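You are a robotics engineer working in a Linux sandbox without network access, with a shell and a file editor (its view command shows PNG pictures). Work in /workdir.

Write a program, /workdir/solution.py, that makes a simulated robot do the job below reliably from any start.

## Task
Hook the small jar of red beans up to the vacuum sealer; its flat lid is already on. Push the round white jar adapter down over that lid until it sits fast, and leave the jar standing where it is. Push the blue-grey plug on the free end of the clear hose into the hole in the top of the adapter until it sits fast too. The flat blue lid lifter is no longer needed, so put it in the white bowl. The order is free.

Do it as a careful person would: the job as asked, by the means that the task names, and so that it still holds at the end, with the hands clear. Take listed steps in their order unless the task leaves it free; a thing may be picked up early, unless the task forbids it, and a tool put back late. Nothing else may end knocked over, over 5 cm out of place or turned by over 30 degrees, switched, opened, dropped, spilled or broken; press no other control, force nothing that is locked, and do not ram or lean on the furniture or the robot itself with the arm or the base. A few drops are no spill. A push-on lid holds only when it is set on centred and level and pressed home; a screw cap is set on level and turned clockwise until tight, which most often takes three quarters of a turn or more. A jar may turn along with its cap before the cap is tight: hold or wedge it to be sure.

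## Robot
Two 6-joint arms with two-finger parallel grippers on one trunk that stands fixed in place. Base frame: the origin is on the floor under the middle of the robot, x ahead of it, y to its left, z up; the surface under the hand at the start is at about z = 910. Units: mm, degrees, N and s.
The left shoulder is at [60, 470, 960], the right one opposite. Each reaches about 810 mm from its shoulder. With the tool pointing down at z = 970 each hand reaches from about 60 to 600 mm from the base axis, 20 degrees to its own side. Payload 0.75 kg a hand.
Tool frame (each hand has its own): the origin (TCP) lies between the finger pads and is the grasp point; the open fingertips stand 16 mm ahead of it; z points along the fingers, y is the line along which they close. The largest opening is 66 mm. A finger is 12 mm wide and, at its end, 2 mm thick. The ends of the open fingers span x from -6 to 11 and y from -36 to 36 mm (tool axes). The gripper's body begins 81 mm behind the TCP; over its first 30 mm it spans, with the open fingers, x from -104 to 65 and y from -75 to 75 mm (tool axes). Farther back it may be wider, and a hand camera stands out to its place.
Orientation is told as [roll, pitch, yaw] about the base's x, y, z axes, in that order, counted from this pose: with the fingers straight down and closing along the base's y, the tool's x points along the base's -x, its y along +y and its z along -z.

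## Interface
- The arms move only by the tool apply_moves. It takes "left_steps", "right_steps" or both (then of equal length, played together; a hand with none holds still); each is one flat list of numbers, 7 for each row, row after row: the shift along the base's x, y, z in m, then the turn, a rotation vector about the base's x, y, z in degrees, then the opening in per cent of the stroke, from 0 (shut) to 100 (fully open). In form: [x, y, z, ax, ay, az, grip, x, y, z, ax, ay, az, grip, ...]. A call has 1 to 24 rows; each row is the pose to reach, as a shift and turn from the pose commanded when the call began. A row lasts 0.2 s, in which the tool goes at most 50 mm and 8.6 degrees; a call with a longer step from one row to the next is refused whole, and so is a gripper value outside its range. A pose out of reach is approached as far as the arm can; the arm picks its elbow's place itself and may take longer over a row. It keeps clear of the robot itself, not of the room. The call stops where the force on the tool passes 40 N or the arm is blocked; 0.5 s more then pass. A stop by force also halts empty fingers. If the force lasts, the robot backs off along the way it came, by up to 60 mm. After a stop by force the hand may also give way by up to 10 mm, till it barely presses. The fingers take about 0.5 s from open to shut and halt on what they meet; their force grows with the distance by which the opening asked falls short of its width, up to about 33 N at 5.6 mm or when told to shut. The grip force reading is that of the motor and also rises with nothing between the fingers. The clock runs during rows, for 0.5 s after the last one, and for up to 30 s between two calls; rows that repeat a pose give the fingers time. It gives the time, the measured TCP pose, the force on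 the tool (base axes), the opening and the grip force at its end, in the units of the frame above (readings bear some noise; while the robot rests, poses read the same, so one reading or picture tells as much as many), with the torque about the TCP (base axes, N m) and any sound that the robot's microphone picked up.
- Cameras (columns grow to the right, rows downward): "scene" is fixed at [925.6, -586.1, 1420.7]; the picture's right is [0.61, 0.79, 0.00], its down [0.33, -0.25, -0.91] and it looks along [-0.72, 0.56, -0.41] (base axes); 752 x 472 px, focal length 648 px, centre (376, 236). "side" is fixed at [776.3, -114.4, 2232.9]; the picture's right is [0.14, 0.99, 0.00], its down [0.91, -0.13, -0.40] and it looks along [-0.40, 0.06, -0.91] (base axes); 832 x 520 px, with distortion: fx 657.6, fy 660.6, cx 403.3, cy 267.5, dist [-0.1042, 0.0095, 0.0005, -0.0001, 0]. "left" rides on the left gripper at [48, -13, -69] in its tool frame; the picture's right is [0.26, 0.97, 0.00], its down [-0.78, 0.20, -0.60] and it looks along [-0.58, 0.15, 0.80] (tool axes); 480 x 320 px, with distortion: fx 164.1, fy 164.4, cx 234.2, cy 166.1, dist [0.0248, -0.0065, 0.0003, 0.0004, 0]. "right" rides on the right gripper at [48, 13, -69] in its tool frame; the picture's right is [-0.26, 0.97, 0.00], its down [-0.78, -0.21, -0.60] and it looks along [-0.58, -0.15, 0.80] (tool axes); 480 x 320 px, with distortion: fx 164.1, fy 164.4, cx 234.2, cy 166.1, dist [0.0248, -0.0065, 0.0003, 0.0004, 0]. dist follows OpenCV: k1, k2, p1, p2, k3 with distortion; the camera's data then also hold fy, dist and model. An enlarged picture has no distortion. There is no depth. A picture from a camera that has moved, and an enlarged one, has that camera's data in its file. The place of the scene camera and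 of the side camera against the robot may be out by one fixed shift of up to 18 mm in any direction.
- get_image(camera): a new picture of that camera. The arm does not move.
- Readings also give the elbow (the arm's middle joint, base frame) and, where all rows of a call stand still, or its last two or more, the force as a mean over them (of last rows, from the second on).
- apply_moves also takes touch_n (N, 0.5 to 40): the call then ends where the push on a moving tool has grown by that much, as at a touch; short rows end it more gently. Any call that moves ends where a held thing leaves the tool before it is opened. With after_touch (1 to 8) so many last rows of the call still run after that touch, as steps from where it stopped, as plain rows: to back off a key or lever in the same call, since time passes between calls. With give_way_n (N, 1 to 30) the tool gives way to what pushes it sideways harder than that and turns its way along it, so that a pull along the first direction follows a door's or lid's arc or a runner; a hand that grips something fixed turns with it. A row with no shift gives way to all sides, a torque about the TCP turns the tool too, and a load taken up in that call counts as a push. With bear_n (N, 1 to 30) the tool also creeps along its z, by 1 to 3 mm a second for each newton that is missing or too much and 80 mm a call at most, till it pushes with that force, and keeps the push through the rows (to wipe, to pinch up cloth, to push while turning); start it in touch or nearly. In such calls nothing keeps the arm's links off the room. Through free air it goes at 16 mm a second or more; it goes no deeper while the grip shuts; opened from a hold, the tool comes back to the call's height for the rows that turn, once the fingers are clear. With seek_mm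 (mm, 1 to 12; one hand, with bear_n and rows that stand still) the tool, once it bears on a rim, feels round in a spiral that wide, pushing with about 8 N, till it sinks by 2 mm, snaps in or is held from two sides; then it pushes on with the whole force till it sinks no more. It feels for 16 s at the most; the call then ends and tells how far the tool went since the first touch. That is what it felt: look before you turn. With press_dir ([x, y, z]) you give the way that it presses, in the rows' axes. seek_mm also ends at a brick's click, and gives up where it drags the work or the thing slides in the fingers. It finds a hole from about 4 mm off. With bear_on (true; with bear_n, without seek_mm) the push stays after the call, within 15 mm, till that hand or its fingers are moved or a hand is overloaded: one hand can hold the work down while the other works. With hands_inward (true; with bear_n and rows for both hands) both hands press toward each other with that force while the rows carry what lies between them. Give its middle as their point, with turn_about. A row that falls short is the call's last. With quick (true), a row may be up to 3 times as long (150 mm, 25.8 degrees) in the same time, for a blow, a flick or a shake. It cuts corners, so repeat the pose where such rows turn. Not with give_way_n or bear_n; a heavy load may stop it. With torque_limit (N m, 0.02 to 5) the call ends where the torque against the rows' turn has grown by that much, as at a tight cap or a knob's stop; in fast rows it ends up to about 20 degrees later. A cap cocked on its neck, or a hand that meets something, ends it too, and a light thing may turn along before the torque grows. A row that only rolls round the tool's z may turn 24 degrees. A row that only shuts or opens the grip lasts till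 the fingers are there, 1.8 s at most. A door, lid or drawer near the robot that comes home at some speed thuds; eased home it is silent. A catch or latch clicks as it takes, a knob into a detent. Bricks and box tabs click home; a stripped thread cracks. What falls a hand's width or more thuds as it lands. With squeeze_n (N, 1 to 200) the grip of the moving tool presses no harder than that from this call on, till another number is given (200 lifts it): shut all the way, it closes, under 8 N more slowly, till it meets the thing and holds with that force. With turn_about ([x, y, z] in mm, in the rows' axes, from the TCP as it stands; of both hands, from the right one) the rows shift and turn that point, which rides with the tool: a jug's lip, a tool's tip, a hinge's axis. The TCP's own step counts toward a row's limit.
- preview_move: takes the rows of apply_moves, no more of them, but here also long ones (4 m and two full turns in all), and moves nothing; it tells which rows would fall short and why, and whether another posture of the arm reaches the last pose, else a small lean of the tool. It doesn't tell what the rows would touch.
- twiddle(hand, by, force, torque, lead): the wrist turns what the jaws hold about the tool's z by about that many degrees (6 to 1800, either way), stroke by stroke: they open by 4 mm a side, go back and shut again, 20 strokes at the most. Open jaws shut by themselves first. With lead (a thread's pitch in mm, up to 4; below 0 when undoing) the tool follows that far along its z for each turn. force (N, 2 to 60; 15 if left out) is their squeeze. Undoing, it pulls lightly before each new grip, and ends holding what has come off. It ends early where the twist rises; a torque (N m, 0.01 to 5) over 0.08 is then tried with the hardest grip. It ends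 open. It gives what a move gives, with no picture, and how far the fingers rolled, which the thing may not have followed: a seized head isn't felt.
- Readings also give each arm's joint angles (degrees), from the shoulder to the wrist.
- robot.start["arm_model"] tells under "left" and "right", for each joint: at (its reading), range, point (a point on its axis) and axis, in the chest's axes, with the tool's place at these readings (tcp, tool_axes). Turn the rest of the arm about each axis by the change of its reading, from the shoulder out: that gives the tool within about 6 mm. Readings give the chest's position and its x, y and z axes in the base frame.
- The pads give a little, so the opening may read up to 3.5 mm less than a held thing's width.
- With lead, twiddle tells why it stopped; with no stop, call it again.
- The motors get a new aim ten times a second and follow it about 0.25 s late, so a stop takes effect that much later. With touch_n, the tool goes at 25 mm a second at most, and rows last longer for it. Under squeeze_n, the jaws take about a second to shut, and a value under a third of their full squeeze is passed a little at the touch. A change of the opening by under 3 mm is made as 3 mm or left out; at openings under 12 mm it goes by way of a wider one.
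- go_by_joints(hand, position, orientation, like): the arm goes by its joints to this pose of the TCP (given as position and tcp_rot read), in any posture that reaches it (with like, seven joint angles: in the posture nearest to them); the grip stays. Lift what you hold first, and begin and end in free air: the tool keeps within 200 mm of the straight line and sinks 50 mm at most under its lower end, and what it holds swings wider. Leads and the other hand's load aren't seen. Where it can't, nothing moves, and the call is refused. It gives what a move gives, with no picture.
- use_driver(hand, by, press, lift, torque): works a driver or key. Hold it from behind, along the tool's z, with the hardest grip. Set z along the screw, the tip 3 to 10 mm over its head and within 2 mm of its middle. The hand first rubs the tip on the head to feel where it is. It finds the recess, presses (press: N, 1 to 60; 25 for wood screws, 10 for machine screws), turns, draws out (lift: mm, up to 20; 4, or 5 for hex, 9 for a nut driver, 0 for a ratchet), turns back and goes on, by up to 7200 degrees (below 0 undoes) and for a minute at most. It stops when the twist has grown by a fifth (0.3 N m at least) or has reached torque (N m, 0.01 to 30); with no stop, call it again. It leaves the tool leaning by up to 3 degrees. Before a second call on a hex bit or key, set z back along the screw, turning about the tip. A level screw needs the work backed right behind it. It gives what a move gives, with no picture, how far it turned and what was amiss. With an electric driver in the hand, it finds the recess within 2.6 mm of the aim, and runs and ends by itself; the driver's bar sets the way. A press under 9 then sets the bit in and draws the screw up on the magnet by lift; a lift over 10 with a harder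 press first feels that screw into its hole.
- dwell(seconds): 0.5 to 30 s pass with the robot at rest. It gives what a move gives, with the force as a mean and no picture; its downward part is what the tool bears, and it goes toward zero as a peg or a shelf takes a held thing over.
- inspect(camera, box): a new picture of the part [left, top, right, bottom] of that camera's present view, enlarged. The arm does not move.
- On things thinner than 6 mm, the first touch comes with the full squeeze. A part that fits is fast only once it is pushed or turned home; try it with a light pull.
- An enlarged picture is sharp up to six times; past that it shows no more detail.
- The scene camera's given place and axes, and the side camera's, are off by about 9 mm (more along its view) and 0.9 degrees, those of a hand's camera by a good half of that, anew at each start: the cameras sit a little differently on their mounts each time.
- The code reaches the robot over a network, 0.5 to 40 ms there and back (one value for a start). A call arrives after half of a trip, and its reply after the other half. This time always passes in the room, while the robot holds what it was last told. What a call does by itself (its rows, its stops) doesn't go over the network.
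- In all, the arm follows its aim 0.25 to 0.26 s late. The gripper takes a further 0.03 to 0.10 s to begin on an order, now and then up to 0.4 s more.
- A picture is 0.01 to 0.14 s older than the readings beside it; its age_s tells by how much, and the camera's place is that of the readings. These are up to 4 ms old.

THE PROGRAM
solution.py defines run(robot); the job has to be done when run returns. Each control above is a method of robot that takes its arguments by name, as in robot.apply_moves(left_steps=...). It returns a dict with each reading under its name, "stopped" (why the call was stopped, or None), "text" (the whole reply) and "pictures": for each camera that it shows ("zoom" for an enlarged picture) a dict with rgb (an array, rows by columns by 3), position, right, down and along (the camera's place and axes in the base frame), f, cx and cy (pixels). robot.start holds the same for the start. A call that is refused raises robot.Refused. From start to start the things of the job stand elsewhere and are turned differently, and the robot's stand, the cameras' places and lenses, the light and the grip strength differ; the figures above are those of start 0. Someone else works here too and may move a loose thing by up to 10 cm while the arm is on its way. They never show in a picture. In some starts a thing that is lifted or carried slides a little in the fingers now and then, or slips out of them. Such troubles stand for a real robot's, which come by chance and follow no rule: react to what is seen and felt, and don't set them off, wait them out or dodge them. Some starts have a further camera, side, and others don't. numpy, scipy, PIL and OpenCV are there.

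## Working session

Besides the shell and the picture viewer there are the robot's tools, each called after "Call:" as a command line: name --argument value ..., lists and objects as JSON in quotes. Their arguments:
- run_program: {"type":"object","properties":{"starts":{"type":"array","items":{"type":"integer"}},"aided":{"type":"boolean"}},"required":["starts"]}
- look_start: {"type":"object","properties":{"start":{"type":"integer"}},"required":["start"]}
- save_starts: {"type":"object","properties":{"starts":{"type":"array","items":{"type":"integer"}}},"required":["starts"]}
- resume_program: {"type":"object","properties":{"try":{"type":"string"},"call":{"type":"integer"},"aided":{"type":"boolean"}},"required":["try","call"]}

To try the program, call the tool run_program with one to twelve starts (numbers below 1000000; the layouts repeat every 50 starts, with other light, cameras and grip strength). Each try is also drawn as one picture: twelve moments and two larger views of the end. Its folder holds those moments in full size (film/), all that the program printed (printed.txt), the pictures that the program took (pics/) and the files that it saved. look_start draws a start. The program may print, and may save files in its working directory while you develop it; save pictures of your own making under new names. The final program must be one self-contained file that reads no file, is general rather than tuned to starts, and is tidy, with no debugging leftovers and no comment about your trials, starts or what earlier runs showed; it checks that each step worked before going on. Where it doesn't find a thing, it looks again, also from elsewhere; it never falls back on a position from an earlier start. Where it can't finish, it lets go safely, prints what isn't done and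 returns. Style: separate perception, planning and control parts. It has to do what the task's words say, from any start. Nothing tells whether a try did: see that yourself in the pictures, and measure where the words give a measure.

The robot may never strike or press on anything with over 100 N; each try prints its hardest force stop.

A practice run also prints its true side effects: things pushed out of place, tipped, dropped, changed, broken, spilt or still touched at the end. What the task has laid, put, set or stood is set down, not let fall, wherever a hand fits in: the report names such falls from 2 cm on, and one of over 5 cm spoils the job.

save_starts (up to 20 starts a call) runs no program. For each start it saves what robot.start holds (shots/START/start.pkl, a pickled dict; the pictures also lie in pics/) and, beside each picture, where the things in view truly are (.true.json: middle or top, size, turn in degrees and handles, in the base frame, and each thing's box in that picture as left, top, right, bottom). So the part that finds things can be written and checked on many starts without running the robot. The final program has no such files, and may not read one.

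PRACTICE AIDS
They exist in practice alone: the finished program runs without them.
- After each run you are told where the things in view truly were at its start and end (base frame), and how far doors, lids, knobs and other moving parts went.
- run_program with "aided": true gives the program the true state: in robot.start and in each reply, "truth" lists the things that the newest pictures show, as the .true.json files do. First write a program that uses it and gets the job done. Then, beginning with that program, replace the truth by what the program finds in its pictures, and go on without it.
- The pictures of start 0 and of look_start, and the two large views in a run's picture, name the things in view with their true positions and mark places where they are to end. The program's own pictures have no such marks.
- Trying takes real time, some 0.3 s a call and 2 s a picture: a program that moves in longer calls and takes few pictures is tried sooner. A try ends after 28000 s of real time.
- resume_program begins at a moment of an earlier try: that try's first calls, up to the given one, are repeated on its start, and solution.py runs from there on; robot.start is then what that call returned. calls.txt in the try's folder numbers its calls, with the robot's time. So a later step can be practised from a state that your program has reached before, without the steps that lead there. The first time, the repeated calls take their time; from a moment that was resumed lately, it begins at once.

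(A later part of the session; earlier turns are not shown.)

```bash
cd /workdir && cat src/p6_job.py
```

```text
# ---------------------------------------------------------------------- the job

SEARCH_SPOTS = (("left", 450, 280), ("left", 350, 120), ("left", 540, 100), ("right", 380, -60),
                ("right", 530, -130), ("right", 350, -270))
MOST_TROUBLES = 5


class Job:
    def __init__(self, robot):
        self.link = Link(robot)
        self.arms = {side: Arm(self.link, side) for side in SHOULDERS}
        self.cameras = {name: Camera(self.link, name) for name in self.link.first_pictures}
        self.layout = Layout()
        self.steps = {LIFTER: self.stow_lifter, ADAPTER: self.fit_adapter, PLUG: self.fit_plug}
        self.done, self.handled = set(), set()

    # Moving about

    def travel(self, arm, goal):
        for _ in range(3):
            way = route(self.layout, arm.side, self.link.slants[arm.side], arm.pose, goal, arm.grip, arm.load, arm.hold)
            if way is None:
                raise Trouble(f"the {arm.side} hand has no free way")
            arm.follow(way)
            dbg('travel miss %.0f mm %.0f deg' % (norm(arm.pose.p - goal.p), norm(turn_vector(arm.pose.R @ goal.R.T))))  #dbg
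            if norm(arm.pose.p - goal.p) < 30 and norm(turn_vector(arm.pose.R @ goal.R.T)) < 12:
                return
        raise Trouble(f"the {arm.side} arm fell short of its aim")

    def park(self, *sides):
        for side in sides:
            if norm(self.arms[side].pose.p - home(side).p) > 30:
                self.travel(self.arms[side], home(side))

    def use(self, side):
        """This arm, with the other one out of its way."""
        self.park(*(other for other in SHOULDERS if other != side))
        return self.arms[side]

    def look_from(self, arm, tool):
        self.travel(arm, tool)
        arm.set_grip(WIDE_OPEN)
        self.cameras[arm.side].calibrate()
        return self.cameras[arm.side]

    # Finding things

    def survey(self):
        """Places the things that still matter, roughly by the scene camera and then exactly by a hand's camera."""
        served = {BOWL: LIFTER, ADAPTER: ADAPTER, JAR: ADAPTER, CAPPED_JAR: PLUG, LIFTER: LIFTER, PLUG: PLUG}
        kinds = [kind for kind, step in served.items()
                 if step not in self.done and (kind is not CAPPED_JAR or ADAPTER in self.done)]
        self.park(*SHOULDERS)
        before, glimpses = self.layout, Layout({kind: self.layout[kind] for kind in self.layout if kind not in kinds})
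        for kind in kinds:
            for pose in self.candidates(self.cameras["scene"], kind, glimpses)[:1]:
                glimpses[kind] = pose
                dbg_pose('glimpse', kind, pose)  #dbg
        self.layout = Layout({**before, **glimpses})
        for kind in kinds:
            if kind is JAR and self.adapter_lies_on_jar():
                self.layout[JAR] = before[JAR]
            elif kind is LIFTER and kind in self.handled and self.bowl_holds_lifter():
                self.finish(LIFTER)
            elif not (any(self.check(kind, pose) for pose in self.hunches(kind, glimpses, before)) or self.find(kind)):
                self.layout.pop(kind, None)

    def hunches(self, kind, glimpses, before):
        """Where to look for the thing first."""
        poses = [layout[kind] for layout in (glimpses, before) if kind in layout]
        if kind is ADAPTER and kind in self.handled and JAR in before:
            poses.insert(len(poses) - 1, Pose(before[JAR].p - 8 * UP))
        return poses

    def adapter_lies_on_jar(self):
        return ADAPTER in self.handled and ADAPTER in self.layout and self.layout[ADAPTER].p[2] > TABLE + 70

    @staticmethod
    def candidates(camera, kind, known):
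        poses = [kind.grounded(fit.pose) for fit in camera.search(kind, known)]
        return [pose for pose in poses if known.gap(flat(pose.at(kind.middle))[None], [kind]) > 3]

    def check(self, kind, pose):
        """Measures the thing from a hand near this pose and notes it there; gives that hand's camera, or None."""
        views = lookouts(self.layout, pose.at(kind.middle), SHOULDERS, (25, 10, 40), (190, 250, 310), OVER_ALL,
                         [kind, JAR] if kind is ADAPTER else [kind])
        for side, tool in views[:1] + views[5:6]:
            camera = self.look_from(self.use(side), tool)
            fit = camera.measure(kind, kind.around(pose, 24), 45)
            if fit and norm(shift := flat(fit.pose.at(kind.middle) - pose.at(kind.middle))) > 20:
                fit = camera.measure(kind, kind.around(pose.moved(shift), 24), 30)
            if fit and fit.seen > 0.6 and fit.support > (0.7 if kind.long else 0.5):
                from_hand = self.link.tool(side).inverse() * fit.pose
                if not kind.long and fit.support > 0.6:
                    self.link.level_by(side, fit.pose.axis)
                self.layout[kind] = levelled(kind, self.link.tool(side) * from_hand)
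                dbg_pose('check ' + side, kind, self.link.tool(side) * from_hand, fit)  #dbg
                return camera
        return None

    def viewpoints(self):
        """The fixed cameras, then the hands' cameras from one place after another."""
        for camera in self.cameras.values():
            if not camera.on_hand:
                self.park(*SHOULDERS)
                yield camera
        for side, x, y in SEARCH_SPOTS:
            for _, tool in lookouts(self.layout, np.array([x, y, TABLE]), [side], (25, 40, 10), (360, 320), OVER_ALL,
                                    list(self.layout))[:1]:
                yield self.look_from(self.use(side), tool)

    def find(self, kind):
        """Looks for the thing all over the table; tells whether it was found."""
        dbg('FIND', kind.name)  #dbg
        return any(self.check(kind, pose) for camera in self.viewpoints()
                   for pose in self.candidates(camera, kind, self.layout))

    def bowl_holds_lifter(self):
        camera = BOWL in self.layout and self.check(BOWL, self.layout[BOWL])
        view = camera and camera.zoom(self.layout[BOWL].at(BOWL.corners), 5)
        return bool(view) and lifter_shows_in(view, self.layout[BOWL])

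    # Taking and setting down

    def take(self, kind, transfer):
        """Closes in on the thing by sight and grips it; tells False if it is not where it was planned for."""
        arm, grip, planned = self.use(transfer.side), GRIPS[kind], self.layout[kind]

        def aim(standoff):
            return backed(grip_frame(kind, self.layout[kind]) * transfer.grasp, standoff)

        dbg('take', kind.name, transfer.side, 'final', transfer.final, 'cost %.1f' % transfer.cost, joints_of(arm.side, aim(0)).round())  #dbg
        arm.set_grip(grip.opening)
        self.travel(arm, aim(STANDOFFS[0]))
        for standoff, doubt in zip(STANDOFFS, (30, 10, 5)):
            for _ in range(3):
                arm.reach(aim(standoff), 1.0 + standoff / 15)
                fit = self.cameras[arm.side].measure(kind, kind.around(self.layout[kind], 12 * (doubt > 20)), doubt)
                if fit is None or kind.strayed(planned, fit.pose):
                    arm.follow([backed(arm.pose, STANDOFFS[0] - standoff)])
                    return False
                self.layout[kind] = levelled(kind, fit.pose)
                dbg_pose('standoff %d' % standoff, kind, fit.pose, fit)  #dbg
                if norm(arm.pose.p - aim(standoff).p) < 1.0 + standoff / 5:
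                    break
        self.handled.add(kind)
        if kind.long:
            arm.reach(aim(0).moved(5 * UP), 1.5, tries=2, pace=6.0)
            arm.set_grip(grip.widths[1] + 2)
            arm.bear(2, rows=6)
        else:
            arm.reach(aim(0), 1.2, tries=2, pace=6.0)
        dbg('miss', arm.pose.inverse().at(aim(0).p))  #dbg
        arm.set_grip(0)
        dbg('width', self.link.opening(arm.side))  #dbg
        if not grip.widths[0] < self.link.opening(arm.side) < grip.widths[1]:
            arm.set_grip(grip.opening)
            arm.follow([aim(STANDOFFS[0])])
            raise Trouble(f"the fingers missed the {kind.name}")
        arm.load, arm.hold, arm.taken_at = kind, hold_of(kind, arm.pose, self.layout[kind]), arm.pose
        arm.rise(30)
        return True

    def review_hold(self, arm):
        """Measures anew how the load sits in the fingers."""
        fit = self.cameras[arm.side].measure(arm.load, arm.load_poses(10), 10)
        dbg_hold(arm, fit)  #dbg
        if fit:
            arm.hold = hold_of(arm.load, arm.pose, fit.pose)

    def let_go(self, arm, wider=0):
        """Opens the fingers and draws them back, rising all the way."""
        if arm.load not in self.done:
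            self.layout[arm.load] = arm.pose * arm.hold
        arm.set_grip(GRIPS[arm.load].opening + wider)
        away = flat(-arm.pose.axis) + max(-arm.pose.axis[2], 0.4) * UP
        arm.follow([arm.pose.moved(30 * away), arm.pose.moved(60 * away + 20 * UP)], 12.0)

    def set_down(self, arm, pose):
        """Lowers the load to this pose, in which it rests, and lets go."""
        self.review_hold(arm)
        tool = pose * arm.hold.inverse()
        arm.reach(tool.moved(10 * UP), 2.0)
        arm.follow([tool.moved(-2 * UP)], 4.0)
        dbg_look(self, 'lowered')  #dbg
        self.let_go(arm)
        dbg_look(self, 'released')  #dbg

    def put_on_table(self, arm, pose):
        self.travel(arm, pose.moved(35 * UP) * arm.hold.inverse())
        self.set_down(arm, pose)

    def fetch(self, kind):
        """Takes the thing in a grasp that serves its goal, first moving it to a handier spot if need be."""
        for attempt in range(6):
            planned = self.layout[kind]
            transfer = plan_transfer(self.layout, kind, goal_of(self.layout, kind), 4.0 + 1.5 * attempt)
            if transfer is None:
                raise Trouble(f"there is no room to take the {kind.name}")
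            if not self.take(kind, transfer):
                dbg('NOT WHERE PLANNED')  #dbg
                self.survey()
            elif transfer.final:
                return self.arms[transfer.side]
            else:
                spot = rolled_along(kind, transfer.end, planned, self.layout[kind])
                self.put_on_table(self.arms[transfer.side], spot)
                if not self.check(kind, self.layout[kind]):
                    self.survey()
        raise Trouble(f"the {kind.name} could not be taken")

    def carry(self, arm, height):
        """Brings the load to this height over its goal; gives its pose at the goal."""
        end, _ = best_end(self.layout, arm.load, arm.side, arm.hold, goal_of(self.layout, arm.load), arm.pose)
        if end is None:
            raise Trouble(f"the {arm.load.name} cannot be brought to its place in this grasp")
        self.travel(arm, end.moved(height * UP) * arm.hold.inverse())
        dbg('carried', arm.load.name, joints_of(arm.side, arm.pose).round())  #dbg
        return end

    def onlookers(self, arm, point):
        """Groups of cameras that may watch the arm's load at this point; the other hand goes to its posts in turn."""
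        posts = watch_posts(self.layout, point, self.cameras["scene"].pose().p)
        posted = (self.look_from(self.arms["right"], post) for post in posts)
        own = [self.cameras[arm.side]] if arm.load is PLUG and in_own_sight(arm.hold) else []
        yield [*itertools.islice(posted, 1), self.cameras["scene"], *own]
        yield from ([camera] for camera in posted)
        if "side" in self.cameras:
            yield [self.cameras["side"]]

    def guide(self, arm):
        """Brings the load over its seat; gives a guide for the rest of the way."""
        seat = SEATS[arm.load]
        for _ in range(3):
            carried = arm.hold
            self.carry(arm, seat.stages[0] + 16)
            self.review_hold(arm)
            if angle_between(carried.axis, arm.hold.axis) < 10:
                break
        return Guide(arm, seat, self.layout[seat.base], self.onlookers)

    # The steps

    def stow_lifter(self):
        arm = self.fetch(LIFTER)
        camera = self.cameras[arm.side]
        end = self.carry(arm, 75)
        for height, doubt in ((75, 25), (35, 10)):
            arm.reach(end.moved(height * UP) * arm.hold.inverse(), 3.0)
            view = camera.zoom(self.layout[BOWL].at(BOWL.corners), doubt)
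            if view:
                view.cover((arm.pose * arm.hold).at(LIFTER.corners), 8)
            fit = camera.fit(view, BOWL, [self.layout[BOWL]], doubt)
            if fit is None:
                raise Trouble("the bowl was not seen under the lid lifter")
            dbg_pose('bowl', BOWL, fit.pose, fit)  #dbg
            self.layout[BOWL] = Pose(fit.pose.at([0, 0, BOWL_REST]) - BOWL_REST * UP)
            end = in_bowl(self.layout[BOWL], end.R)
        self.set_down(arm, end)
        if not self.bowl_holds_lifter():
            raise Trouble("the lid lifter is not in the bowl")
        self.finish(LIFTER)

    def fit_adapter(self):
        arm = self.fetch(ADAPTER)
        snaps = self.link.snaps
        next(self.guide(arm).entries())
        self.let_go(arm)
        dbg_look(self, 'adapter released')  #dbg
        for _ in range(2):
            if self.link.snaps == snaps:
                self.press_adapter(arm, snaps)
        dbg_look(self, 'adapter pressed')  #dbg
        if self.link.snaps == snaps:
            raise Trouble("the adapter did not snap onto the lid")

    def press_adapter(self, arm, snaps):
        """Presses on the middle of the adapter with the shut fingertips."""
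        arm.set_grip(0)
        for height, doubt in ((45, 15), (14, 6)):
            arm.reach(pressing_pose(self.layout[ADAPTER].at(HOLE.p) + height * UP), 2.0)
            fit = self.cameras[arm.side].measure(ADAPTER, [self.layout[ADAPTER]], doubt)
            if fit is None:
                raise Trouble("the adapter was not seen on the jar")
            dbg_pose('press look', ADAPTER, fit.pose, fit)  #dbg
            self.layout[ADAPTER] = levelled(ADAPTER, fit.pose)
        hole = self.layout[ADAPTER].at(HOLE.p)
        arm.reach(pressing_pose(hole + 7 * UP), 1.2)
        arm.follow([pressing_pose(hole)], 4.0)
        arm.press(FINGERTIP, snaps)
        arm.rise(60)

    def fit_plug(self):
        arm = self.fetch(PLUG)
        snaps, guide = self.link.snaps, self.guide(arm)
        for _ in guide.entries():
            axes = guide.gap().R
            if arm.press(arm.hold.p, snaps, give=1.0):
                break
        self.finish(PLUG)
        arm.bear(2)
        self.let_go(arm, wider=16)
        dbg_look(self, 'plug released')  #dbg
        if not guide.sees_it_home(axes):
            self.done.remove(PLUG)
            raise Trouble("the plug did not stay in the adapter")

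    def finish(self, kind):
        self.done.add(kind)
        if kind is ADAPTER:
            self.layout = self.layout.capped(Pose(self.layout[ADAPTER].p))
        else:
            self.layout.pop(kind, None)

    def clear_hands(self):
        """Sets down what is still held and parks the hands."""
        for arm in self.arms.values():
            if arm.load:
                arm.stay(4)
                if arm.is_empty() or arm.load in self.done:
                    arm.set_grip(GRIPS[arm.load].opening)
            if arm.pose.p[2] < OVER_ALL + 45:
                arm.rise(20)
        for arm in self.arms.values():
            if arm.load:
                place = resting_place(self.layout, arm.load, arm.side, arm.hold, arm.pose, arm.taken_at)
                self.put_on_table(self.use(arm.side), place)
        self.park(*SHOULDERS)

    def next_step(self, troubles):
        """The thing to deal with next, or None; one that gave trouble waits for the other.

        The plug comes last, since its hose then arches through the space over the table."""
        order = (ADAPTER, LIFTER) if adapter_goes_first(self.layout) else (LIFTER, ADAPTER)
        open_steps = [kind for kind in (*order, PLUG) if kind not in self.done and troubles[kind] < MOST_TROUBLES
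                      and (kind is not PLUG or ADAPTER in self.done)]
        return min(open_steps, key=lambda kind: (kind is PLUG, troubles[kind] // 2), default=None)

    def do(self):
        for side, arm in self.arms.items():
            arm.set_grip(WIDE_OPEN)
            self.cameras[side].calibrate()
        troubles, surveyed = collections.Counter(), False
        while kind := self.next_step(troubles):
            try:
                if surveyed:
                    self.steps[kind]()
                else:
                    self.clear_hands()
                    self.survey()
                    surveyed = True
            except (Trouble, np.linalg.LinAlgError) as trouble:
                print(f"Trouble: {trouble}")
                dbg('TROUBLE', trouble)  #dbg
                troubles[kind] += 1
                surveyed = False
            if self.link.snaps and ADAPTER not in self.done and ADAPTER in self.layout:
                self.finish(ADAPTER)
        try:
            self.clear_hands()
        except Trouble as trouble:
            print(f"Trouble: {trouble}")
        for kind in self.steps:
            if kind not in self.done:
                print(f"Not done: the {kind.name} is not in its place")


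def run(robot):
    Job(robot).do()
```

```bash
cd /workdir && cat src/p0_geom.py src/p5_ctrl.py
```

```text
"""Hooks the jar up to the vacuum sealer and puts the lid lifter in the bowl.

Perception fits shape models of the things to the edges in the camera pictures. Planning picks the hand,
the grasp and the route, by way of a handier spot if no grasp serves both ends. Control steers each thing
into its seat by sight and presses it until it snaps. After any trouble the job sets down what it holds,
looks for the things again and goes on from there. Units are mm, degrees and N, in the base frame.
"""
import collections
import itertools

import cv2
import numpy as np
from scipy.linalg import block_diag
from scipy.spatial.transform import Rotation

UP = np.array([0.0, 0.0, 1.0])
TABLE = 910.0
SHOULDERS = {"left": np.array([60.0, 470.0, 960.0]), "right": np.array([60.0, -470.0, 960.0])}


class Trouble(Exception):
    """A step did not work out; the message tells how."""


# ---------------------------------------------------------------- geometry

def unit(v):
    v = np.asarray(v, float)
    return v / max(np.linalg.norm(v), 1e-12)


def turn(vector):
    """Rotation matrix of a rotation vector in degrees."""
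    return Rotation.from_rotvec(np.asarray(vector, float), degrees=True).as_matrix()


def about_z(angle):
    c, s = np.cos(np.radians(angle)), np.sin(np.radians(angle))
    return np.array([[c, -s, 0], [s, c, 0], [0, 0, 1]])


def about_y(angle):
    c, s = np.cos(np.radians(angle)), np.sin(np.radians(angle))
    return np.array([[c, 0, s], [0, 1, 0], [-s, 0, c]])


def turn_vector(matrix):
    return Rotation.from_matrix(matrix).as_rotvec(degrees=True)


def turn_between(a, b):
    """Smallest rotation that takes direction a to direction b."""
    return turn(unit(np.cross(a, b)) * angle_between(a, b))


def angle_between(a, b):
    return np.degrees(np.arctan2(np.linalg.norm(np.cross(a, b)), np.dot(a, b)))


def level(heading):
    """Horizontal unit vector with this heading in degrees."""
    return np.array([np.cos(np.radians(heading)), np.sin(np.radians(heading)), 0.0])


def heading_of(v):
    return np.degrees(np.arctan2(v[1], v[0]))


def flat(v):
    return np.array([v[0], v[1], 0.0])


def norm(v):
    return float(np.linalg.norm(v))


class Pose:
    """A rigid placement: origin p and axes R."""

    def __init__(self, p=(0, 0, 0), R=None):
        self.p = np.array(p, float)
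        self.R = np.eye(3) if R is None else np.array(R, float)

    def __mul__(self, other):
        return Pose(self.at(other.p), self.R @ other.R)

    def at(self, points):
        return np.asarray(points, float) @ self.R.T + self.p

    def inverse(self):
        return Pose(-self.R.T @ self.p, self.R.T)

    def moved(self, shift, rotation=None):
        return Pose(self.p + shift, self.R if rotation is None else turn(rotation) @ self.R)

    @property
    def axis(self):
        return self.R[:, 2]


def steps_between(start, end, longest, widest):
    """Poses on the straight way from start to end, at most these mm and degrees apart."""
    shift, rotation = end.p - start.p, turn_vector(end.R @ start.R.T)
    count = int(np.ceil(max(norm(shift) / longest, norm(rotation) / widest, 1)))
    return [start.moved(shift * k / count, rotation * k / count) for k in range(1, count + 1)]


def way_through(poses, longest, widest):
    return [step for start, end in zip(poses, poses[1:]) for step in steps_between(start, end, longest, widest)]


def lying(heading):
    """Axes of a long thing flat on the table: x up, z along this heading."""
    return np.column_stack([UP, np.cross(level(heading), UP), level(heading)])


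# ---------------------------------------------------------------------- control

class Link:
    """The robot's calls, with the newest readings kept at hand.

    A hand truly stands at a slant to its reading, which stays about the same in the plane of its arm."""

    def __init__(self, robot):
        self.robot = robot
        self.first_pictures = robot.start["pictures"]
        self.readings = dict(robot.start)
        self.snaps = 0
        self.slants_seen = {side: [] for side in SHOULDERS}
        self.slants = {side: np.zeros(3) for side in SHOULDERS}

    def call(self, name, **arguments):
        try:
            reply = getattr(self.robot, name)(**arguments)
        except self.robot.Refused as refusal:
            raise Trouble(f"{name} was refused: {refusal}") from refusal
        self.readings.update(reply)
        self.snaps += any(line.startswith("heard") and "snap" in line for line in reply["text"].splitlines())
        return reply

    def reading(self, side):
        axes = Rotation.from_euler("xyz", self.readings[f"{side}_tcp_rot"], degrees=True).as_matrix()
        return Pose(self.readings[f"{side}_position"], axes @ FINGERS_DOWN)

    def tool(self, side):
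        return slanted(side, self.reading(side), self.slants[side])

    def as_read(self, side, tool):
        read = tool
        for _ in range(4):
            read = tool.moved(0, -arm_plane(side, read) @ self.slants[side])
        return read

    def level_by(self, side, axis):
        """Learns the hand's slant from an upright thing that its camera sees with this axis."""
        rest = turn_vector(turn_between(axis, UP)) @ arm_plane(side, self.reading(side))
        self.slants_seen[side].append(self.slants[side] + rest)
        self.slants[side] = np.median(self.slants_seen[side], axis=0)
        dbg('slant', side, self.slants[side])  #dbg

    def opening(self, side):
        return self.readings[f"{side}_opening"]


class Arm:
    """One arm. Its joints stick until their aim leads them by some play, which the moves make up for."""

    PLAY = np.array([0.12, 0.88, 0.48, 0.2, 0.2, 0.2])
    MOST_ROWS = 24

    def __init__(self, link, side):
        self.link, self.side = link, side
        self.lead = np.zeros(6)
        self.grip = WIDE_OPEN
        self.load, self.hold, self.taken_at = None, None, None

    @property
    def pose(self):
        return self.link.tool(self.side)

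    def is_empty(self):
        return self.link.opening(self.side) < 3

    def load_poses(self, doubt):
        """Where the load should be and, if there is much doubt, how it may have swung between the pads."""
        point = GRIPS[self.load].point
        angles = (0, -12, 12, -24, 24, -38, 38) if doubt > 9 else (0,)
        return [self.pose * tool_with(point, self.hold.at(point), about_y(angle) @ self.hold.R) for angle in angles]

    def send(self, rows, **options):
        """Plays rows of (shift, turn); tells why the call was stopped, if it was."""
        steps = [float(value) for shift, rotation in rows
                 for value in (*(shift / 1000), *rotation, 100 * self.grip / WIDE_OPEN)]
        stopped = self.link.call("apply_moves", **{f"{self.side}_steps": steps}, **options)["stopped"]
        if stopped:
            self.lead = np.zeros(6)
        return stopped

    def stay(self, count, **options):
        return self.send([(np.zeros(3), np.zeros(3))] * count, **options)

    def follow(self, poses, pace=30.0):
        """Goes through these poses, but no farther than the first that is out of reach."""
        start = self.link.reading(self.side)
        joints, lead, aims = joints_of(self.side, start), self.lead, [start]
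        for pose in way_through([start, *(self.link.as_read(self.side, pose) for pose in poses)], pace, 6.0):
            step = joints_of(self.side, pose) - joints
            joints = joints + step
            lead = np.where(step > 0.04, np.maximum(lead, 0.92 * self.PLAY),
                            np.where(step < -0.04, np.minimum(lead, -0.92 * self.PLAY), lead))
            aims.append(tool_of(self.side, joints + lead - self.lead))
        aims = [start, *way_through(aims, 48.0, 8.3), aims[-1]]
        for first in range(0, len(aims) - 1, self.MOST_ROWS):
            base, *part = aims[first:first + self.MOST_ROWS + 1]
            stopped = self.send([(aim.p - base.p, turn_vector(aim.R @ base.R.T)) for aim in part])
            if stopped:
                raise Trouble(f"the {self.side} arm was {stopped}")
            if "out of reach" in self.link.readings["text"]:
                break
        self.lead = np.clip(lead + joints - joints_of(self.side, self.link.reading(self.side)), -self.PLAY, self.PLAY)
        if self.load and self.is_empty():
            raise Trouble(f"the {self.load.name} slipped out of the fingers")

    def reach(self, goal, tolerance=1.5, tries=3, pace=20.0):
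        """Goes straight to the goal through free air and makes up for what it falls short."""
        for _ in range(tries):
            if norm(self.pose.p - goal.p) < tolerance and norm(turn_vector(self.pose.R @ goal.R.T)) < 1.0:
                break
            self.follow([goal], pace)
            if norm(self.pose.p - goal.p) > 30:
                raise Trouble(f"the {self.side} arm fell short of its aim")

    def rise(self, height):
        """Goes straight up, first taking back whatever push the hand exerts."""
        start = self.pose
        for _ in range(4):
            self.follow([self.pose.moved((start.p[2] + height - self.pose.p[2]) * UP)], 12.0)
            if self.pose.p[2] > start.p[2] + 0.6 * height:
                break

    def set_grip(self, opening):
        if opening != self.grip or abs(self.link.opening(self.side) - opening) > 3:
            self.grip = opening
            self.stay(3)
        if opening > 0:
            self.load = None

    def bear(self, force, rows=10):
        """Presses straight down with this force; tells whether the arm could."""
        stopped = self.stay(rows, bear_n=force, press_dir=[0, 0, -1])
        dbg('bear', force, self.pose.p, self.link.readings[self.side + '_ft_force'], 'snaps', self.link.snaps, stopped, truth_line())  #dbg
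        self.lead = np.zeros(6)
        return not stopped

    def press(self, point, snaps, give=-np.inf):
        """Presses down harder and harder with this point of the tool; tells if one more snap than `snaps` came.

        It leaves off if half the force has not made the point sink by `give`."""
        if self.link.snaps == snaps and self.bear(4):
            start = self.pose.at(point)
            for force in (8, 12, 16, 20, 23, 26, 30):
                drift = self.pose.at(point) - start
                if self.link.snaps > snaps or (force > 16 and -drift[2] < give):
                    break
                self.ease_sideways(drift)
                if not self.bear(force):
                    break
        return self.link.snaps > snaps

    def ease_sideways(self, drift):
        """Takes back a sideways push, which would drag the work or stop the press early."""
        shift = 0.15 * flat(self.link.readings[f"{self.side}_ft_force"]) - flat(drift)
        if norm(shift) > 1.5:
            self.send([(unit(shift) * min(norm(shift), 3), np.zeros(3))] * 2)
            dbg('ease', shift, self.link.readings[self.side + '_ft_force'])  #dbg


class Guide:
    """Steers the thing that an arm holds into its seat by what the witnesses see."""

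    def __init__(self, arm, seat, base_pose, onlookers):
        self.arm, self.seat, self.base_pose, self.onlookers = arm, seat, base_pose, onlookers
        self.place = Pose(base_pose.at(seat.frame.p))
        self.witnesses, self.doubt, self.aim = [], 0.0, np.zeros(3)

    def gap(self):
        """The thing's pose in the seat's frame, carried on from the last look by the arm's readings."""
        return self.place.inverse() * self.arm.pose * self.arm.hold

    def off_aim(self):
        return norm(flat(self.gap().p - self.aim))

    def ask(self, witness, doubt):
        solids = finger_solids(self.arm.link.opening(self.arm.side))
        gaps = [self.place.inverse() * pose for pose in self.arm.load_poses(doubt)]
        sighting = witness.report(gaps, doubt, [self.arm.hold.inverse().at(solid) for solid in solids])
        dbg_report(witness, sighting)  #dbg
        return sighting

    def muster(self, doubt):
        """Takes on one group of onlookers after another as witnesses until views from different sides agree."""
        self.witnesses, self.doubt, sightings = [], doubt, {}
        for cameras in self.onlookers(self.arm, self.base_pose.at(self.seat.frame.p)):
            self.witnesses = [witness for witness in self.witnesses if witness.camera not in cameras]
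            for camera in cameras:
                rides = camera.name == self.arm.side
                base_pose = self.place.moved(-self.seat.frame.p) if rides else self.base_pose
                witness = Witness(camera, self.seat, base_pose, rides)
                if sighting := self.ask(witness, self.doubt):
                    self.witnesses.append(witness)
                    sightings[witness] = sighting
            agreed = {witness: sighting for witness, sighting in sightings.items()
                      if any(map(sighting.crosses, sightings.values()))}
            if any(witness in agreed for witness in self.witnesses):
                self.witnesses = [witness for witness in self.witnesses if witness in agreed]
                self.believe(agreed)
                return
        self.witnesses = self.witnesses[:1]
        if not self.witnesses:
            raise Trouble(f"the {self.seat.kind.name} and the {self.seat.base.name} were not both seen")
        self.believe({witness: sightings[witness] for witness in self.witnesses})

    def believe(self, sightings):
        """Corrects the hold and the seat's place by these witnesses' sightings."""
        expected, paired = self.gap(), len(sightings) > 1
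        gap = fuse([Sighting(expected, np.eye(6) * (self.doubt / 3) ** 2),
                    *(sighting.blurred(0.02) if paired else witness.rectified(sighting).blurred(0.004)
                      for witness, sighting in sightings.items())])
        if paired:
            for witness, sighting in sightings.items():
                witness.learn(sighting, gap)
        point = GRIPS[self.seat.kind].point
        held = tool_with(point, (self.arm.pose * self.arm.hold).at(point), gap.R)
        self.arm.hold, self.place = self.arm.pose.inverse() * held, Pose(held.p - gap.p)
        self.doubt = 4.0 if norm(gap.p - expected.p) < 4 else 8.0
        dbg_gap(self, gap)  #dbg

    def watch(self):
        for _ in range(2):
            sightings = {witness: self.ask(witness, self.doubt) for witness in self.witnesses}
            if any(sightings.values()):
                self.believe({witness: sighting for witness, sighting in sightings.items() if sighting})
                return
            self.doubt = 25.0
        raise Trouble(f"the {self.seat.kind.name} was lost from sight")

    def lined_up(self, tolerance):
        return self.off_aim() < tolerance and angle_between(self.gap().axis, UP) < 1.0 + tolerance

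    def move(self, height):
        gap = self.gap()
        tilted = angle_between(gap.axis, UP) > 0.8 and height > 4
        axes = turn_between(gap.axis, UP) @ gap.R if tilted else gap.R
        self.arm.follow([self.place * Pose(self.aim + height * UP, axes) * self.arm.hold.inverse()], 8.0)
        dbg('     move', height, self.gap().p, '%.1f' % angle_between(self.gap().axis, UP))  #dbg

    def settle(self, height, tolerance):
        """Moves to this height over the seat, again if the joints stuck or slipped past it."""
        for _ in range(3):
            self.move(height)
            if self.lined_up(tolerance) and abs(self.gap().p[2] - height) < 1.3 + tolerance:
                break

    def line_up(self, height):
        tolerance = self.seat.tolerance + (height - self.seat.stages[-1]) / 12
        for _ in range(4):
            self.settle(height, 0.7 * tolerance)
            self.watch()
            if self.lined_up(tolerance):
                break
        if not self.lined_up(tolerance + 6):
            raise Trouble(f"the {self.seat.kind.name} could not be lined up")

    def enter(self):
        """Lowers the thing step by step; tells whether it got down and stayed in line."""
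        slack, snaps = self.seat.slack, self.arm.link.snaps
        self.settle(2, self.seat.tolerance + 0.1)
        for height in self.seat.entry:
            self.move(height)
            if self.arm.link.snaps > snaps:
                return True
            if self.gap().p[2] > height + slack + 1.5:
                return False
        self.watch()
        return self.gap().p[2] < self.seat.entry[-1] + slack + 1.5 and self.off_aim() < slack

    def entries(self):
        """Lines the thing up and enters it, yielding when it is in.

        If it catches, or more is asked for, it backs out and tries again, a little to one side after another."""
        self.muster(33.0)
        for heading in (None, None, 90, 270, 0, 180, 45, 225):
            self.aim = np.zeros(3) if heading is None else 0.9 * level(heading)
            for height in self.seat.stages:
                self.line_up(height)
                if height == self.seat.stages[0] and len(self.witnesses) < 2:
                    self.muster(15.0)
            if self.enter():
                yield
            self.arm.rise(self.seat.stages[0] - self.gap().p[2])
            self.doubt = 10.0
            self.watch()
        raise Trouble(f"the {self.seat.kind.name} did not go into its seat")

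    def sees_it_home(self, axes):
        """Whether a witness sees the thing, now let go with these axes, stand in its seat."""
        sightings = (witness.report([Pose(-self.seat.depth * UP, axes)], 10.0, []) for witness in self.witnesses)
        return any(each and each.pose.p[2] < 0 and angle_between(each.pose.axis, UP) < 15 for each in sightings)
```

```bash
cd /workdir && cat src/p4_plan.py
```

```text
# --------------------------------------------------- planning: arm kinematics

UPPER_ARM, FOREARM, HAND = 306.0, 300.0, 200.0
FINGERS_DOWN = np.diag([-1.0, 1.0, -1.0])
WIDE_OPEN = 66.0
MARGIN = 4.0

# Waist, shoulder lean, elbow bend, forearm roll, wrist pitch, hand roll. The lean keeps the elbow
# from swinging out behind the robot, the pitch keeps the wrist away from its singular posture.
JOINT_LIMITS = np.array([[-110, -15, 24, -150, 20, -160], [110, 78, 150, 150, 119, 160]], float)
JOINT_COMFORT = np.array([[-80, -5, 45, -50, 40, -70], [80, 60, 135, 50, 108, 70]], float)


def tool_axes(heading, tilt):
    """Fingers leaning from straight down toward this heading, with the hand camera on the near side."""
    return about_z(heading) @ about_y(-tilt) @ FINGERS_DOWN


def tool_with(local, point, axes):
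    """The tool pose with these axes that has its point `local` at `point`."""
    return Pose(point - axes @ local, axes)


def backed(tool, distance):
    return tool.moved(-distance * tool.axis)


def joints_of(side, tool):
    wrist = tool.p - HAND * tool.axis - SHOULDERS[side]
    span = np.clip(norm(wrist), 20, UPPER_ARM + FOREARM - 0.01)
    lean = angle_between(UP, wrist) - np.degrees(
        np.arccos((UPPER_ARM ** 2 + span ** 2 - FOREARM ** 2) / (2 * UPPER_ARM * span)))
    bend = np.degrees(np.arccos((span ** 2 - UPPER_ARM ** 2 - FOREARM ** 2) / (2 * UPPER_ARM * FOREARM)))
    hand = (about_z(heading_of(wrist)) @ about_y(lean + bend)).T @ tool.R
    turns = np.arctan2(hand[1, 2], hand[0, 2]), np.arccos(hand[2, 2].clip(-1, 1)), np.arctan2(hand[2, 1], -hand[2, 0])
    return np.array([heading_of(wrist), lean, bend, *np.degrees(turns)])


def arm_plane(side, tool):
    return about_z(heading_of(backed(tool, HAND).p - SHOULDERS[side]))


def slanted(side, tool, slant):
    """The tool turned about its TCP by this rotation vector in the axes of its arm's plane."""
    return tool.moved(0, arm_plane(side, tool) @ slant)


def elbow_of(side, joints):
    return SHOULDERS[side] + UPPER_ARM * (about_z(joints[0]) @ about_y(joints[1]))[:, 2]


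def tool_of(side, joints):
    forearm = about_z(joints[0]) @ about_y(joints[1] + joints[2])
    axes = forearm @ about_z(joints[3]) @ about_y(joints[4]) @ about_z(joints[5])
    return Pose(elbow_of(side, joints) + FOREARM * forearm[:, 2] + HAND * axes[:, 2], axes)


def strain(side, tool):
    """0 for an easy posture, about 1 for each joint at its limit, infinite beyond."""
    joints = joints_of(side, tool)
    used = np.maximum((joints - JOINT_COMFORT) / (JOINT_LIMITS - JOINT_COMFORT), 0)
    return float(np.sum(used ** 2)) if used.max() <= 1 else np.inf


def home(side):
    return Pose(SHOULDERS[side] + [260, 0, 210], FINGERS_DOWN)


# -------------------------------------------------------- planning: collisions

def filled_box(xs, ys, zs):
    return box(*(np.linspace(low, high, int((high - low) / 26) + 2) for low, high in (xs, ys, zs)))


GRIPPER_BODY = np.concatenate([
    filled_box((-20, 20), (-76, 76), (-97, -72)),
    filled_box((20, 63), (-28, 28), (-97, -72)),
    filled_box((-121, 6), (-28, 28), (-134, -92)),
    lathe([(35, z) for z in range(-230, -120, 25)], 8),
])


def arm_points(side, tool, opening):
    """Points on the fingers, and points on the rest of the gripper and the forearm."""
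    solids = finger_solids(opening)
    tips = np.concatenate(solids + [(solid[:4] + solid[4:8]) / 2 for solid in solids])
    forearm = np.linspace(backed(tool, HAND).p, elbow_of(side, joints_of(side, tool)), 8)
    return tool.at(tips), np.concatenate([tool.at(GRIPPER_BODY), forearm - 35 * UP, forearm + 35 * UP])


class Layout(dict):
    """The poses in which the job's things are believed to be, by their kinds."""

    def __missing__(self, kind):
        raise Trouble(f"the {kind.name} was not found")

    def with_pose(self, kind, pose):
        return Layout({**self, kind: pose})

    def capped(self, pose):
        """The layout once the adapter sits on the jar in this pose."""
        rest = {kind: self[kind] for kind in self if kind not in (JAR, ADAPTER)}
        return Layout({**rest, CAPPED_JAR: pose})

    def obstacles(self, without):
        """Upright rings as rows of x, y, inner radius, outer radius, bottom and top."""
        rings = []
        for kind, pose in self.items():
            if kind in without:
                continue
            top, centre = pose.at(kind.corners)[:, 2].max(), pose.at(kind.middle)[:2]
            if kind is LIFTER:
                rings += [[*pose.at([0, 0, z])[:2], 0, 18, 0, top] for z in range(-44, 45, 22)]
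            elif kind is ADAPTER:
                rings += [[*centre, 0, 22, 0, top], [*centre, 0, 45, 0, top - 18]]
            elif kind is JAR:
                rings += [[*centre, 0, 36, 0, top], [*centre, 0, 41, 0, top - 26]]
            elif kind is CAPPED_JAR:
                rings += [[*centre, 0, 22, 0, top], [*centre, 0, 45, top - 52, top - 18], [*centre, 0, 41, 0, top - 52]]
            else:
                rings.append([*centre, 70 * (kind is BOWL), kind.radius, 0, top])
        return np.array(rings).reshape(-1, 6)

    def gap(self, points, without=()):
        """Least distance of these points from any thing."""
        rings, heights = self.obstacles(without), points[:, 2:]
        radii = np.linalg.norm(points[:, None, :2] - rings[:, :2], axis=-1)
        aside = np.maximum(np.maximum(rings[:, 2] - radii, radii - rings[:, 3]), 0)
        beyond = np.maximum(np.maximum(rings[:, 4] - heights, heights - rings[:, 5]), 0)
        return np.hypot(aside, beyond).min(initial=999)

    def clearance(self, side, tool, opening, touching=(), without=()):
        """Least distance of the arm from the table and the things, but of the fingers from those they touch."""
        tips, body = arm_points(side, tool, opening)
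        over_table = 1.5 * (body[:, 2].min() - TABLE) - 10
        return min(self.gap(tips, [*touching, *without]), self.gap(body, without), over_table)

    def room_for(self, load, side, tool, hold):
        """Least distance of the arm and of the load that it holds from the table and the other things."""
        corners = (tool * hold).at(load.corners[::5])
        return min(self.clearance(side, tool, GRIPS[load].widths[1], without=[load]), self.gap(corners, [load]),
                   corners[:, 2].min() - TABLE)

    def cost(self, side, tools, opening, touching=(), without=()):
        """How awkward the worst of these tool poses is; infinite if one is out of reach or too near something."""
        worst = max(strain(side, tool) for tool in tools)
        if worst == np.inf:
            return worst
        room = min(self.clearance(side, tool, opening, touching, without) for tool in tools)
        return worst + (max(45 - room, 0) / 20) ** 2 + (max(17 - room, 0) / 4) ** 2 if room > MARGIN else np.inf


# ----------------------------------------------------------- planning: grasps

class Grip:
    """Where a thing is taken, and its grasps: (awkwardness, tool pose in the thing's grip frame)."""

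    def __init__(self, point, widths, opening, grasps):
        self.point, self.widths, self.opening, self.grasps = np.array(point, float), widths, opening, grasps


def round_knob():
    return [(0.0, tool_with([3.5, 0, 4], np.zeros(3), tool_axes(heading, tilt)))
            for heading in range(-105, 106, 15) for tilt in (20, 32, 44, 56)]


def across_bar(offsets, skews, opening):
    """Grasps across a bar that lies along x, with the lower fingertip just over the table."""
    grasps, leans = [], range(-30, 51, 10)
    for heading, skew, lean, roll, offset in itertools.product((0, 180), skews, leans, (0, -12, 12), offsets):
        axes = about_z(skew) @ turn([roll, 0, 0]) @ tool_axes(heading, lean)
        lowest = (box([-5, 5], [-opening / 2, opening / 2], [0]) @ axes.T)[:, 2].min()
        awkward = 1.4 * (roll != 0) + 0.8 * (skew != 0) + 0.4 * (lean > 30) + abs(offset) / 50
        grasps.append((awkward, tool_with(FINGERTIP, np.array([offset, 0, max(-lowest - 5.5, -4.5)]), axes)))
    return grasps


GRIPS = {
    ADAPTER: Grip([0, 0, 50], (38, 45), WIDE_OPEN, round_knob()),
    LIFTER: Grip([5.5, 0, 0], (8, 27), 46.0, across_bar((0, -30, 18), (0,), 46.0)),
    PLUG: Grip([0, 0, 29], (9.5, 21), 34.0, across_bar((0, 4, -7), (0, -15, 15), 34.0)),
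}
STANDOFFS = (110.0, 45.0, 16.0)


def levelled(kind, pose):
    """The pose of a thing at rest, rid of the tilt that its measurement has."""
    point = GRIPS[kind].point if kind in GRIPS else kind.middle
    axes = np.eye(3)
    if kind.long:
        axes = lying(heading_of(pose.axis))
        axes = axes @ about_z(90 * round(heading_of(axes.T @ pose.R[:, 0]) / 90))
    return tool_with(point, pose.at(point), axes)


def rolled_along(kind, pose, before, after):
    """The pose rolled about the thing's length by the quarter turns that lie between two other poses of it."""
    quarters = round(heading_of(before.R.T @ after.R[:, 0]) / 90)
    return kind.placed(pose.at(kind.middle), pose.R @ about_z(90 * quarters))


def grip_frame(kind, pose):
    return Pose(pose.at(GRIPS[kind].point), about_z(heading_of(pose.axis) if kind.long else 0))


def hold_of(kind, tool, pose):
    """How the thing sits in the tool once gripped: between the pads, and a long thing squared to them."""
    hold, point = tool.inverse() * pose, GRIPS[kind].point
    axes = hold.R
    if kind.long:
        face = axes[:, np.abs(axes[1, :2]).argmax()]
        axes = turn_between(face, [0, np.sign(face[1]), 0]) @ axes
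    return tool_with(point, hold.at(point) * [1, 0, 1], axes)


class Goal:
    """Poses in which a thing may end, the things that the fingers then come near, and what a hold costs there."""

    def __init__(self, poses, near=(), sides=("left", "right"), hold_cost=lambda hold: 0.0, final=True):
        self.poses, self.near, self.sides, self.hold_cost, self.final = poses, near, sides, hold_cost, final


class Transfer:
    """One hand's way to take a thing (grasp, in its grip frame) to an end pose."""

    def __init__(self, side, grasp, end, final, cost):
        self.side, self.grasp, self.end, self.final, self.cost = side, grasp, end, final, cost


def lift_cost(layout, kind, side, tool, hold):
    """What it costs that a hand far out must draw in, past other things, while it lifts or lowers its load."""
    low = tool.moved(30 * UP)
    top = tool_of(side, raised_joints(side, low, OVER_ALL + 35))
    if norm(flat(top.p - low.p)) < 5:
        return 0.0
    drawn_in, upright = (min(layout.room_for(kind, side, step, hold) for step in steps_between(low, end, 20, 10))
                         for end in (top, low.moved((top.p[2] - low.p[2]) * UP)))
    return (max(min(upright, 30) - drawn_in, 0) / 9) ** 2


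def best_end(layout, kind, side, hold, goal, now):
    """The goal pose, and its cost, that suits a thing held at `hold` in the tool, which is at `now`."""
    best, least = None, np.inf
    for end in goal.poses:
        tool = end * hold.inverse()
        turned = (norm(turn_vector(tool.R @ now.R.T)) / 130) ** 2
        if turned + strain(side, tool) < least:
            cost = turned + layout.cost(side, [tool, tool.moved(60 * UP)], GRIPS[kind].opening, goal.near, [kind])
            if cost < least and (cost := cost + lift_cost(layout, kind, side, tool, hold)) < least:
                best, least = end, cost
    return best, least


def possible_picks(layout, kind, sides=("left", "right"), most_awkward=np.inf):
    """(cost, side, grasp) of every way to take the thing where it is, the easiest first."""
    frame, grip = grip_frame(kind, layout[kind]), GRIPS[kind]
    picks = [(awkward + layout.cost(side, [backed(frame * grasp, d) for d in (0, 40, 100)], grip.opening, [kind]),
              side, grasp) for side in sides for awkward, grasp in grip.grasps if awkward <= most_awkward]
    return sorted((pick for pick in picks if pick[0] < np.inf), key=lambda pick: pick[0])


def plan_direct(layout, kind, goal, picks):
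    pose, best = levelled(kind, layout[kind]), None
    frame = grip_frame(kind, pose)
    for pick_cost, side, grasp in picks:
        if best and pick_cost > best.cost:
            break
        hold = hold_of(kind, frame * grasp, pose)
        cost = pick_cost + goal.hold_cost(hold)
        if side in goal.sides and cost < (best.cost if best else np.inf):
            cost += lift_cost(layout, kind, side, frame * grasp, hold)
            end, end_cost = best_end(layout, kind, side, hold, goal, frame * grasp)
            if end is not None and (best is None or cost + end_cost < best.cost):
                best = Transfer(side, grasp, end, goal.final, cost + end_cost)
    return best


def free_spots(layout, kind):
    """Resting poses on bare table among the other things, the handiest first."""
    pose = levelled(kind, layout[kind])
    here = pose.at(kind.middle)
    if here[2] > TABLE + kind.rest + 15:
        here[2] = TABLE + kind.rest
    if kind is PLUG:
        # The hose draws the plug back from any place but those to the side of it.
        points, turns, handiest = here + np.outer((35, -35, 60, -60), np.cross(UP, pose.axis)), (0,), here
    else:
        nearest = min(layout[other].at(other.middle)[0] for other in layout)
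        points = box(np.arange(nearest + 25, 540, 35), np.arange(-175, 250, 35), [here[2]])
        turns, handiest = ((0, 45, -45, 90) if kind.long else (0,)), np.array([400, 0, here[2]])
    spots = [(norm(point - handiest) + abs(angle), kind.placed(point, about_z(angle) @ pose.R))
             for point in points for angle in turns
             if layout.gap(point[None], [kind]) > kind.radius + 35 and not under_hose(layout, kind, point)]
    return [spot for _, spot in sorted(spots, key=lambda spot: spot[0])]


def under_hose(layout, kind, point):
    if kind is PLUG or PLUG not in layout:
        return False
    return norm(flat(point - layout[PLUG].at([0, 0, 100]))) < kind.radius + 90


def plan_transfer(layout, kind, goal, good_enough):
    """Straight to the goal if one grasp serves both ends well enough, else first to a spot from which one does."""
    picks = possible_picks(layout, kind)
    direct = plan_direct(layout, kind, goal, picks)
    if direct and direct.cost < good_enough:
        return direct
    best, least = direct, direct.cost if direct else np.inf
    fetched = 0
    for spot in free_spots(layout, kind):
        first = plan_direct(layout, kind, Goal([spot] if kind.long else turned_poses(spot), final=False), picks[:24])
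        if first:
            then = layout.with_pose(kind, spot)
            most_awkward = np.inf if kind is PLUG else 0.0
            onward = plan_direct(then, kind, goal, possible_picks(then, kind, goal.sides, most_awkward))
            fetched += 1
            if onward and max(first.cost, onward.cost) + 0.7 < least:
                best, least = first, max(first.cost, onward.cost) + 0.7
            if (best is not direct and least < 2.2) or fetched > (20 if best else 80):
                break
    return best


def resting_place(layout, kind, side, hold, now, taken_at):
    """Where a thing in the hand can be put back: as it lay, on a free spot, or from the pose that took it."""
    lay = layout[kind]
    spots = [lay] * int(lay.at(kind.middle)[2] < TABLE + kind.rest + 15) + free_spots(layout, kind)
    for spot in spots:
        end, _ = best_end(layout, kind, side, hold, Goal([spot] if kind.long else turned_poses(spot)), now)
        if end is not None:
            return end
    held = taken_at.moved(3 * UP) * hold
    return max(held, kind.grounded(held), key=lambda pose: pose.p[2])


def turned_poses(pose, step=15):
    return [Pose(pose.p, about_z(angle) @ pose.R) for angle in range(0, 360, step)]


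BOWL_REST = 35.0


def in_bowl(bowl, axes):
    """The pose with these axes in which the lid lifter rests across the bowl."""
    return LIFTER.grounded(LIFTER.placed(bowl.p, axes), bowl.p[2] + BOWL_REST)


def in_own_sight(hold):
    """Whether the hand's camera looks down past a plug held like this, onto the hole."""
    return hold.axis[0] > 0


def plug_hold_cost(hold):
    """Infinite if the fingers would meet the adapter's knob before the plug is home."""
    finger = finger_solids(16)[0]
    edges = hold.inverse().at(np.concatenate(np.linspace(finger[:4], finger[4:8], 26)))
    over_knob = np.hypot(edges[:, 0], edges[:, 1]) < 22
    if edges[over_knob, 2].min() - SEATS[PLUG].depth < KNOB_TOP - RECESS_FLOOR + 2.5:
        return np.inf
    return 0.0 if in_own_sight(hold) else 1.2


def goal_of(layout, kind):
    if kind is LIFTER:
        axes = levelled(kind, layout[kind]).R
        return Goal([in_bowl(layout[BOWL], about_z(angle) @ axes) for angle in range(0, 360, 15)])
    seat = SEATS[kind]
    seated = seat.home(layout[seat.base])
    if kind is ADAPTER:
        return Goal(turned_poses(seated), [JAR], ["left"])
    return Goal(turned_poses(seated.moved(seat.depth * UP), 10), [CAPPED_JAR], ["left"], plug_hold_cost)


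def adapter_goes_first(layout):
    """Whether the lid lifter is easier to take once the adapter is on the jar."""
    if not all(kind in layout for kind in (LIFTER, ADAPTER, JAR)):
        return False
    now, later = (min([pick[0] for pick in possible_picks(each, LIFTER)], default=99)
                  for each in (layout, layout.capped(SEATS[ADAPTER].home(layout[JAR]))))
    return later < now - 0.2


# --------------------------------------------------- planning: looks and routes

HAND_CAMERA = np.array([48.0, 0.0, -69.0])
FREE_SIGHT = about_y(-8) @ UP
OVER_ALL = TABLE + 175


def lookouts(layout, point, sides, tilts, distances, floor, of=(), across=np.zeros(3)):
    """(side, tool pose) from which a hand's camera has a view of the point, the best first.

    The first of the tilts and of the distances are the ones preferred, and views square to `across`."""
    found = []
    for side, swing, tilt, distance in itertools.product(sides, (0, -20, 20, -40, 40), tilts, distances):
        axes = tool_axes(heading_of(point - SHOULDERS[side]) + swing, tilt)
        tool = tool_with(HAND_CAMERA + distance * FREE_SIGHT, point, axes)
        if tool.p[2] > floor:
            blocked = layout.gap(np.linspace(tool.at(HAND_CAMERA), point, 12), of) < 20
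            cost = 3 * blocked + abs(swing) / 100 + abs(tilt - tilts[0]) / 25 + abs(distance - distances[0]) / 100
            cost += 2 * (unit(flat(tool.axis)) @ across) ** 4
            found.append((cost + layout.cost(side, [tool], WIDE_OPEN), side, tool))
    return [(side, tool) for cost, side, tool in sorted(found, key=lambda entry: entry[0]) if cost < np.inf]


def pressing_pose(point):
    """The left tool's pose with its shut fingertips on this point."""
    heading = heading_of(point - SHOULDERS["left"])
    tools = [tool_with(FINGERTIP, point, tool_axes(heading, tilt)) for tilt in (10, 17, 24, 31, 38)]
    return min(tools, key=lambda tool: strain("left", tool.moved(25 * UP)) + angle_between(tool.axis, -UP) / 30)


def watch_posts(layout, point, eye):
    """Poses from which the right hand's camera sees the point from another side than a camera at `eye` does."""
    views = [tool for _, tool in lookouts(layout, point, ["right"], (52, 60, 44, 68, 36), range(250, 500, 30),
                                          TABLE + 120, list(layout), unit(flat(point - eye)))]
    posts = []
    for tool in views:
        if all(angle_between(tool.axis, post.axis) > 18 for post in posts):
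            posts.append(tool)
    return posts[:3]


def raised_joints(side, tool, height):
    """The joints that bring the tool up to this height, drawn in toward the shoulder as far as its reach needs."""
    tool = tool.moved(max(height - tool.p[2], 0) * UP)
    wrist = backed(tool, HAND).p - SHOULDERS[side]
    farthest = np.sqrt(max((0.955 * (UPPER_ARM + FOREARM)) ** 2 - wrist[2] ** 2, 1))
    tool = tool.moved(min(farthest - norm(flat(wrist)), 0) * unit(flat(wrist)))
    return np.clip(joints_of(side, tool), *JOINT_LIMITS)


def route(layout, side, slant, start, goal, opening, load=None, hold=None):
    """Poses from start to goal: up, across by the joints at the least height that clears all, and down.

    The plug goes as straight as the joints allow, so that its hose is not led round anything."""

    def clear(tool):
        if load is None:
            return tool.p[2] > OVER_ALL - 10 and layout.clearance(side, tool, opening) > 35
        return layout.room_for(load, side, tool, hold) > 28

    if layout.clearance(side, goal, opening, without=[load]) <= 0:
        return None
    for straightness in (1, 0.7, 0.4, 0) if load is PLUG else (0,):
        for height in np.arange(min(start.p[2], goal.p[2]), TABLE + 330 - 90 * straightness, 15):
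            ends = [raised_joints(side, slanted(side, end, -slant), height) for end in (start, goal)]
            count = int(np.abs(ends[1] - ends[0]).max() / 3.5) + 2
            swing = [slanted(side, tool_of(side, joints), slant) for joints in np.linspace(*ends, count)]
            line = np.linspace(swing[0].p, swing[-1].p, len(swing))
            across = [tool.moved(straightness * (point - tool.p)) for tool, point in zip(swing, line)]
            reachable = (strain(side, slanted(side, tool, -slant)) < np.inf for tool in across[1:-1] if straightness)
            if all(reachable) and all(map(clear, across)):
                return [*across, goal]
    return None
```

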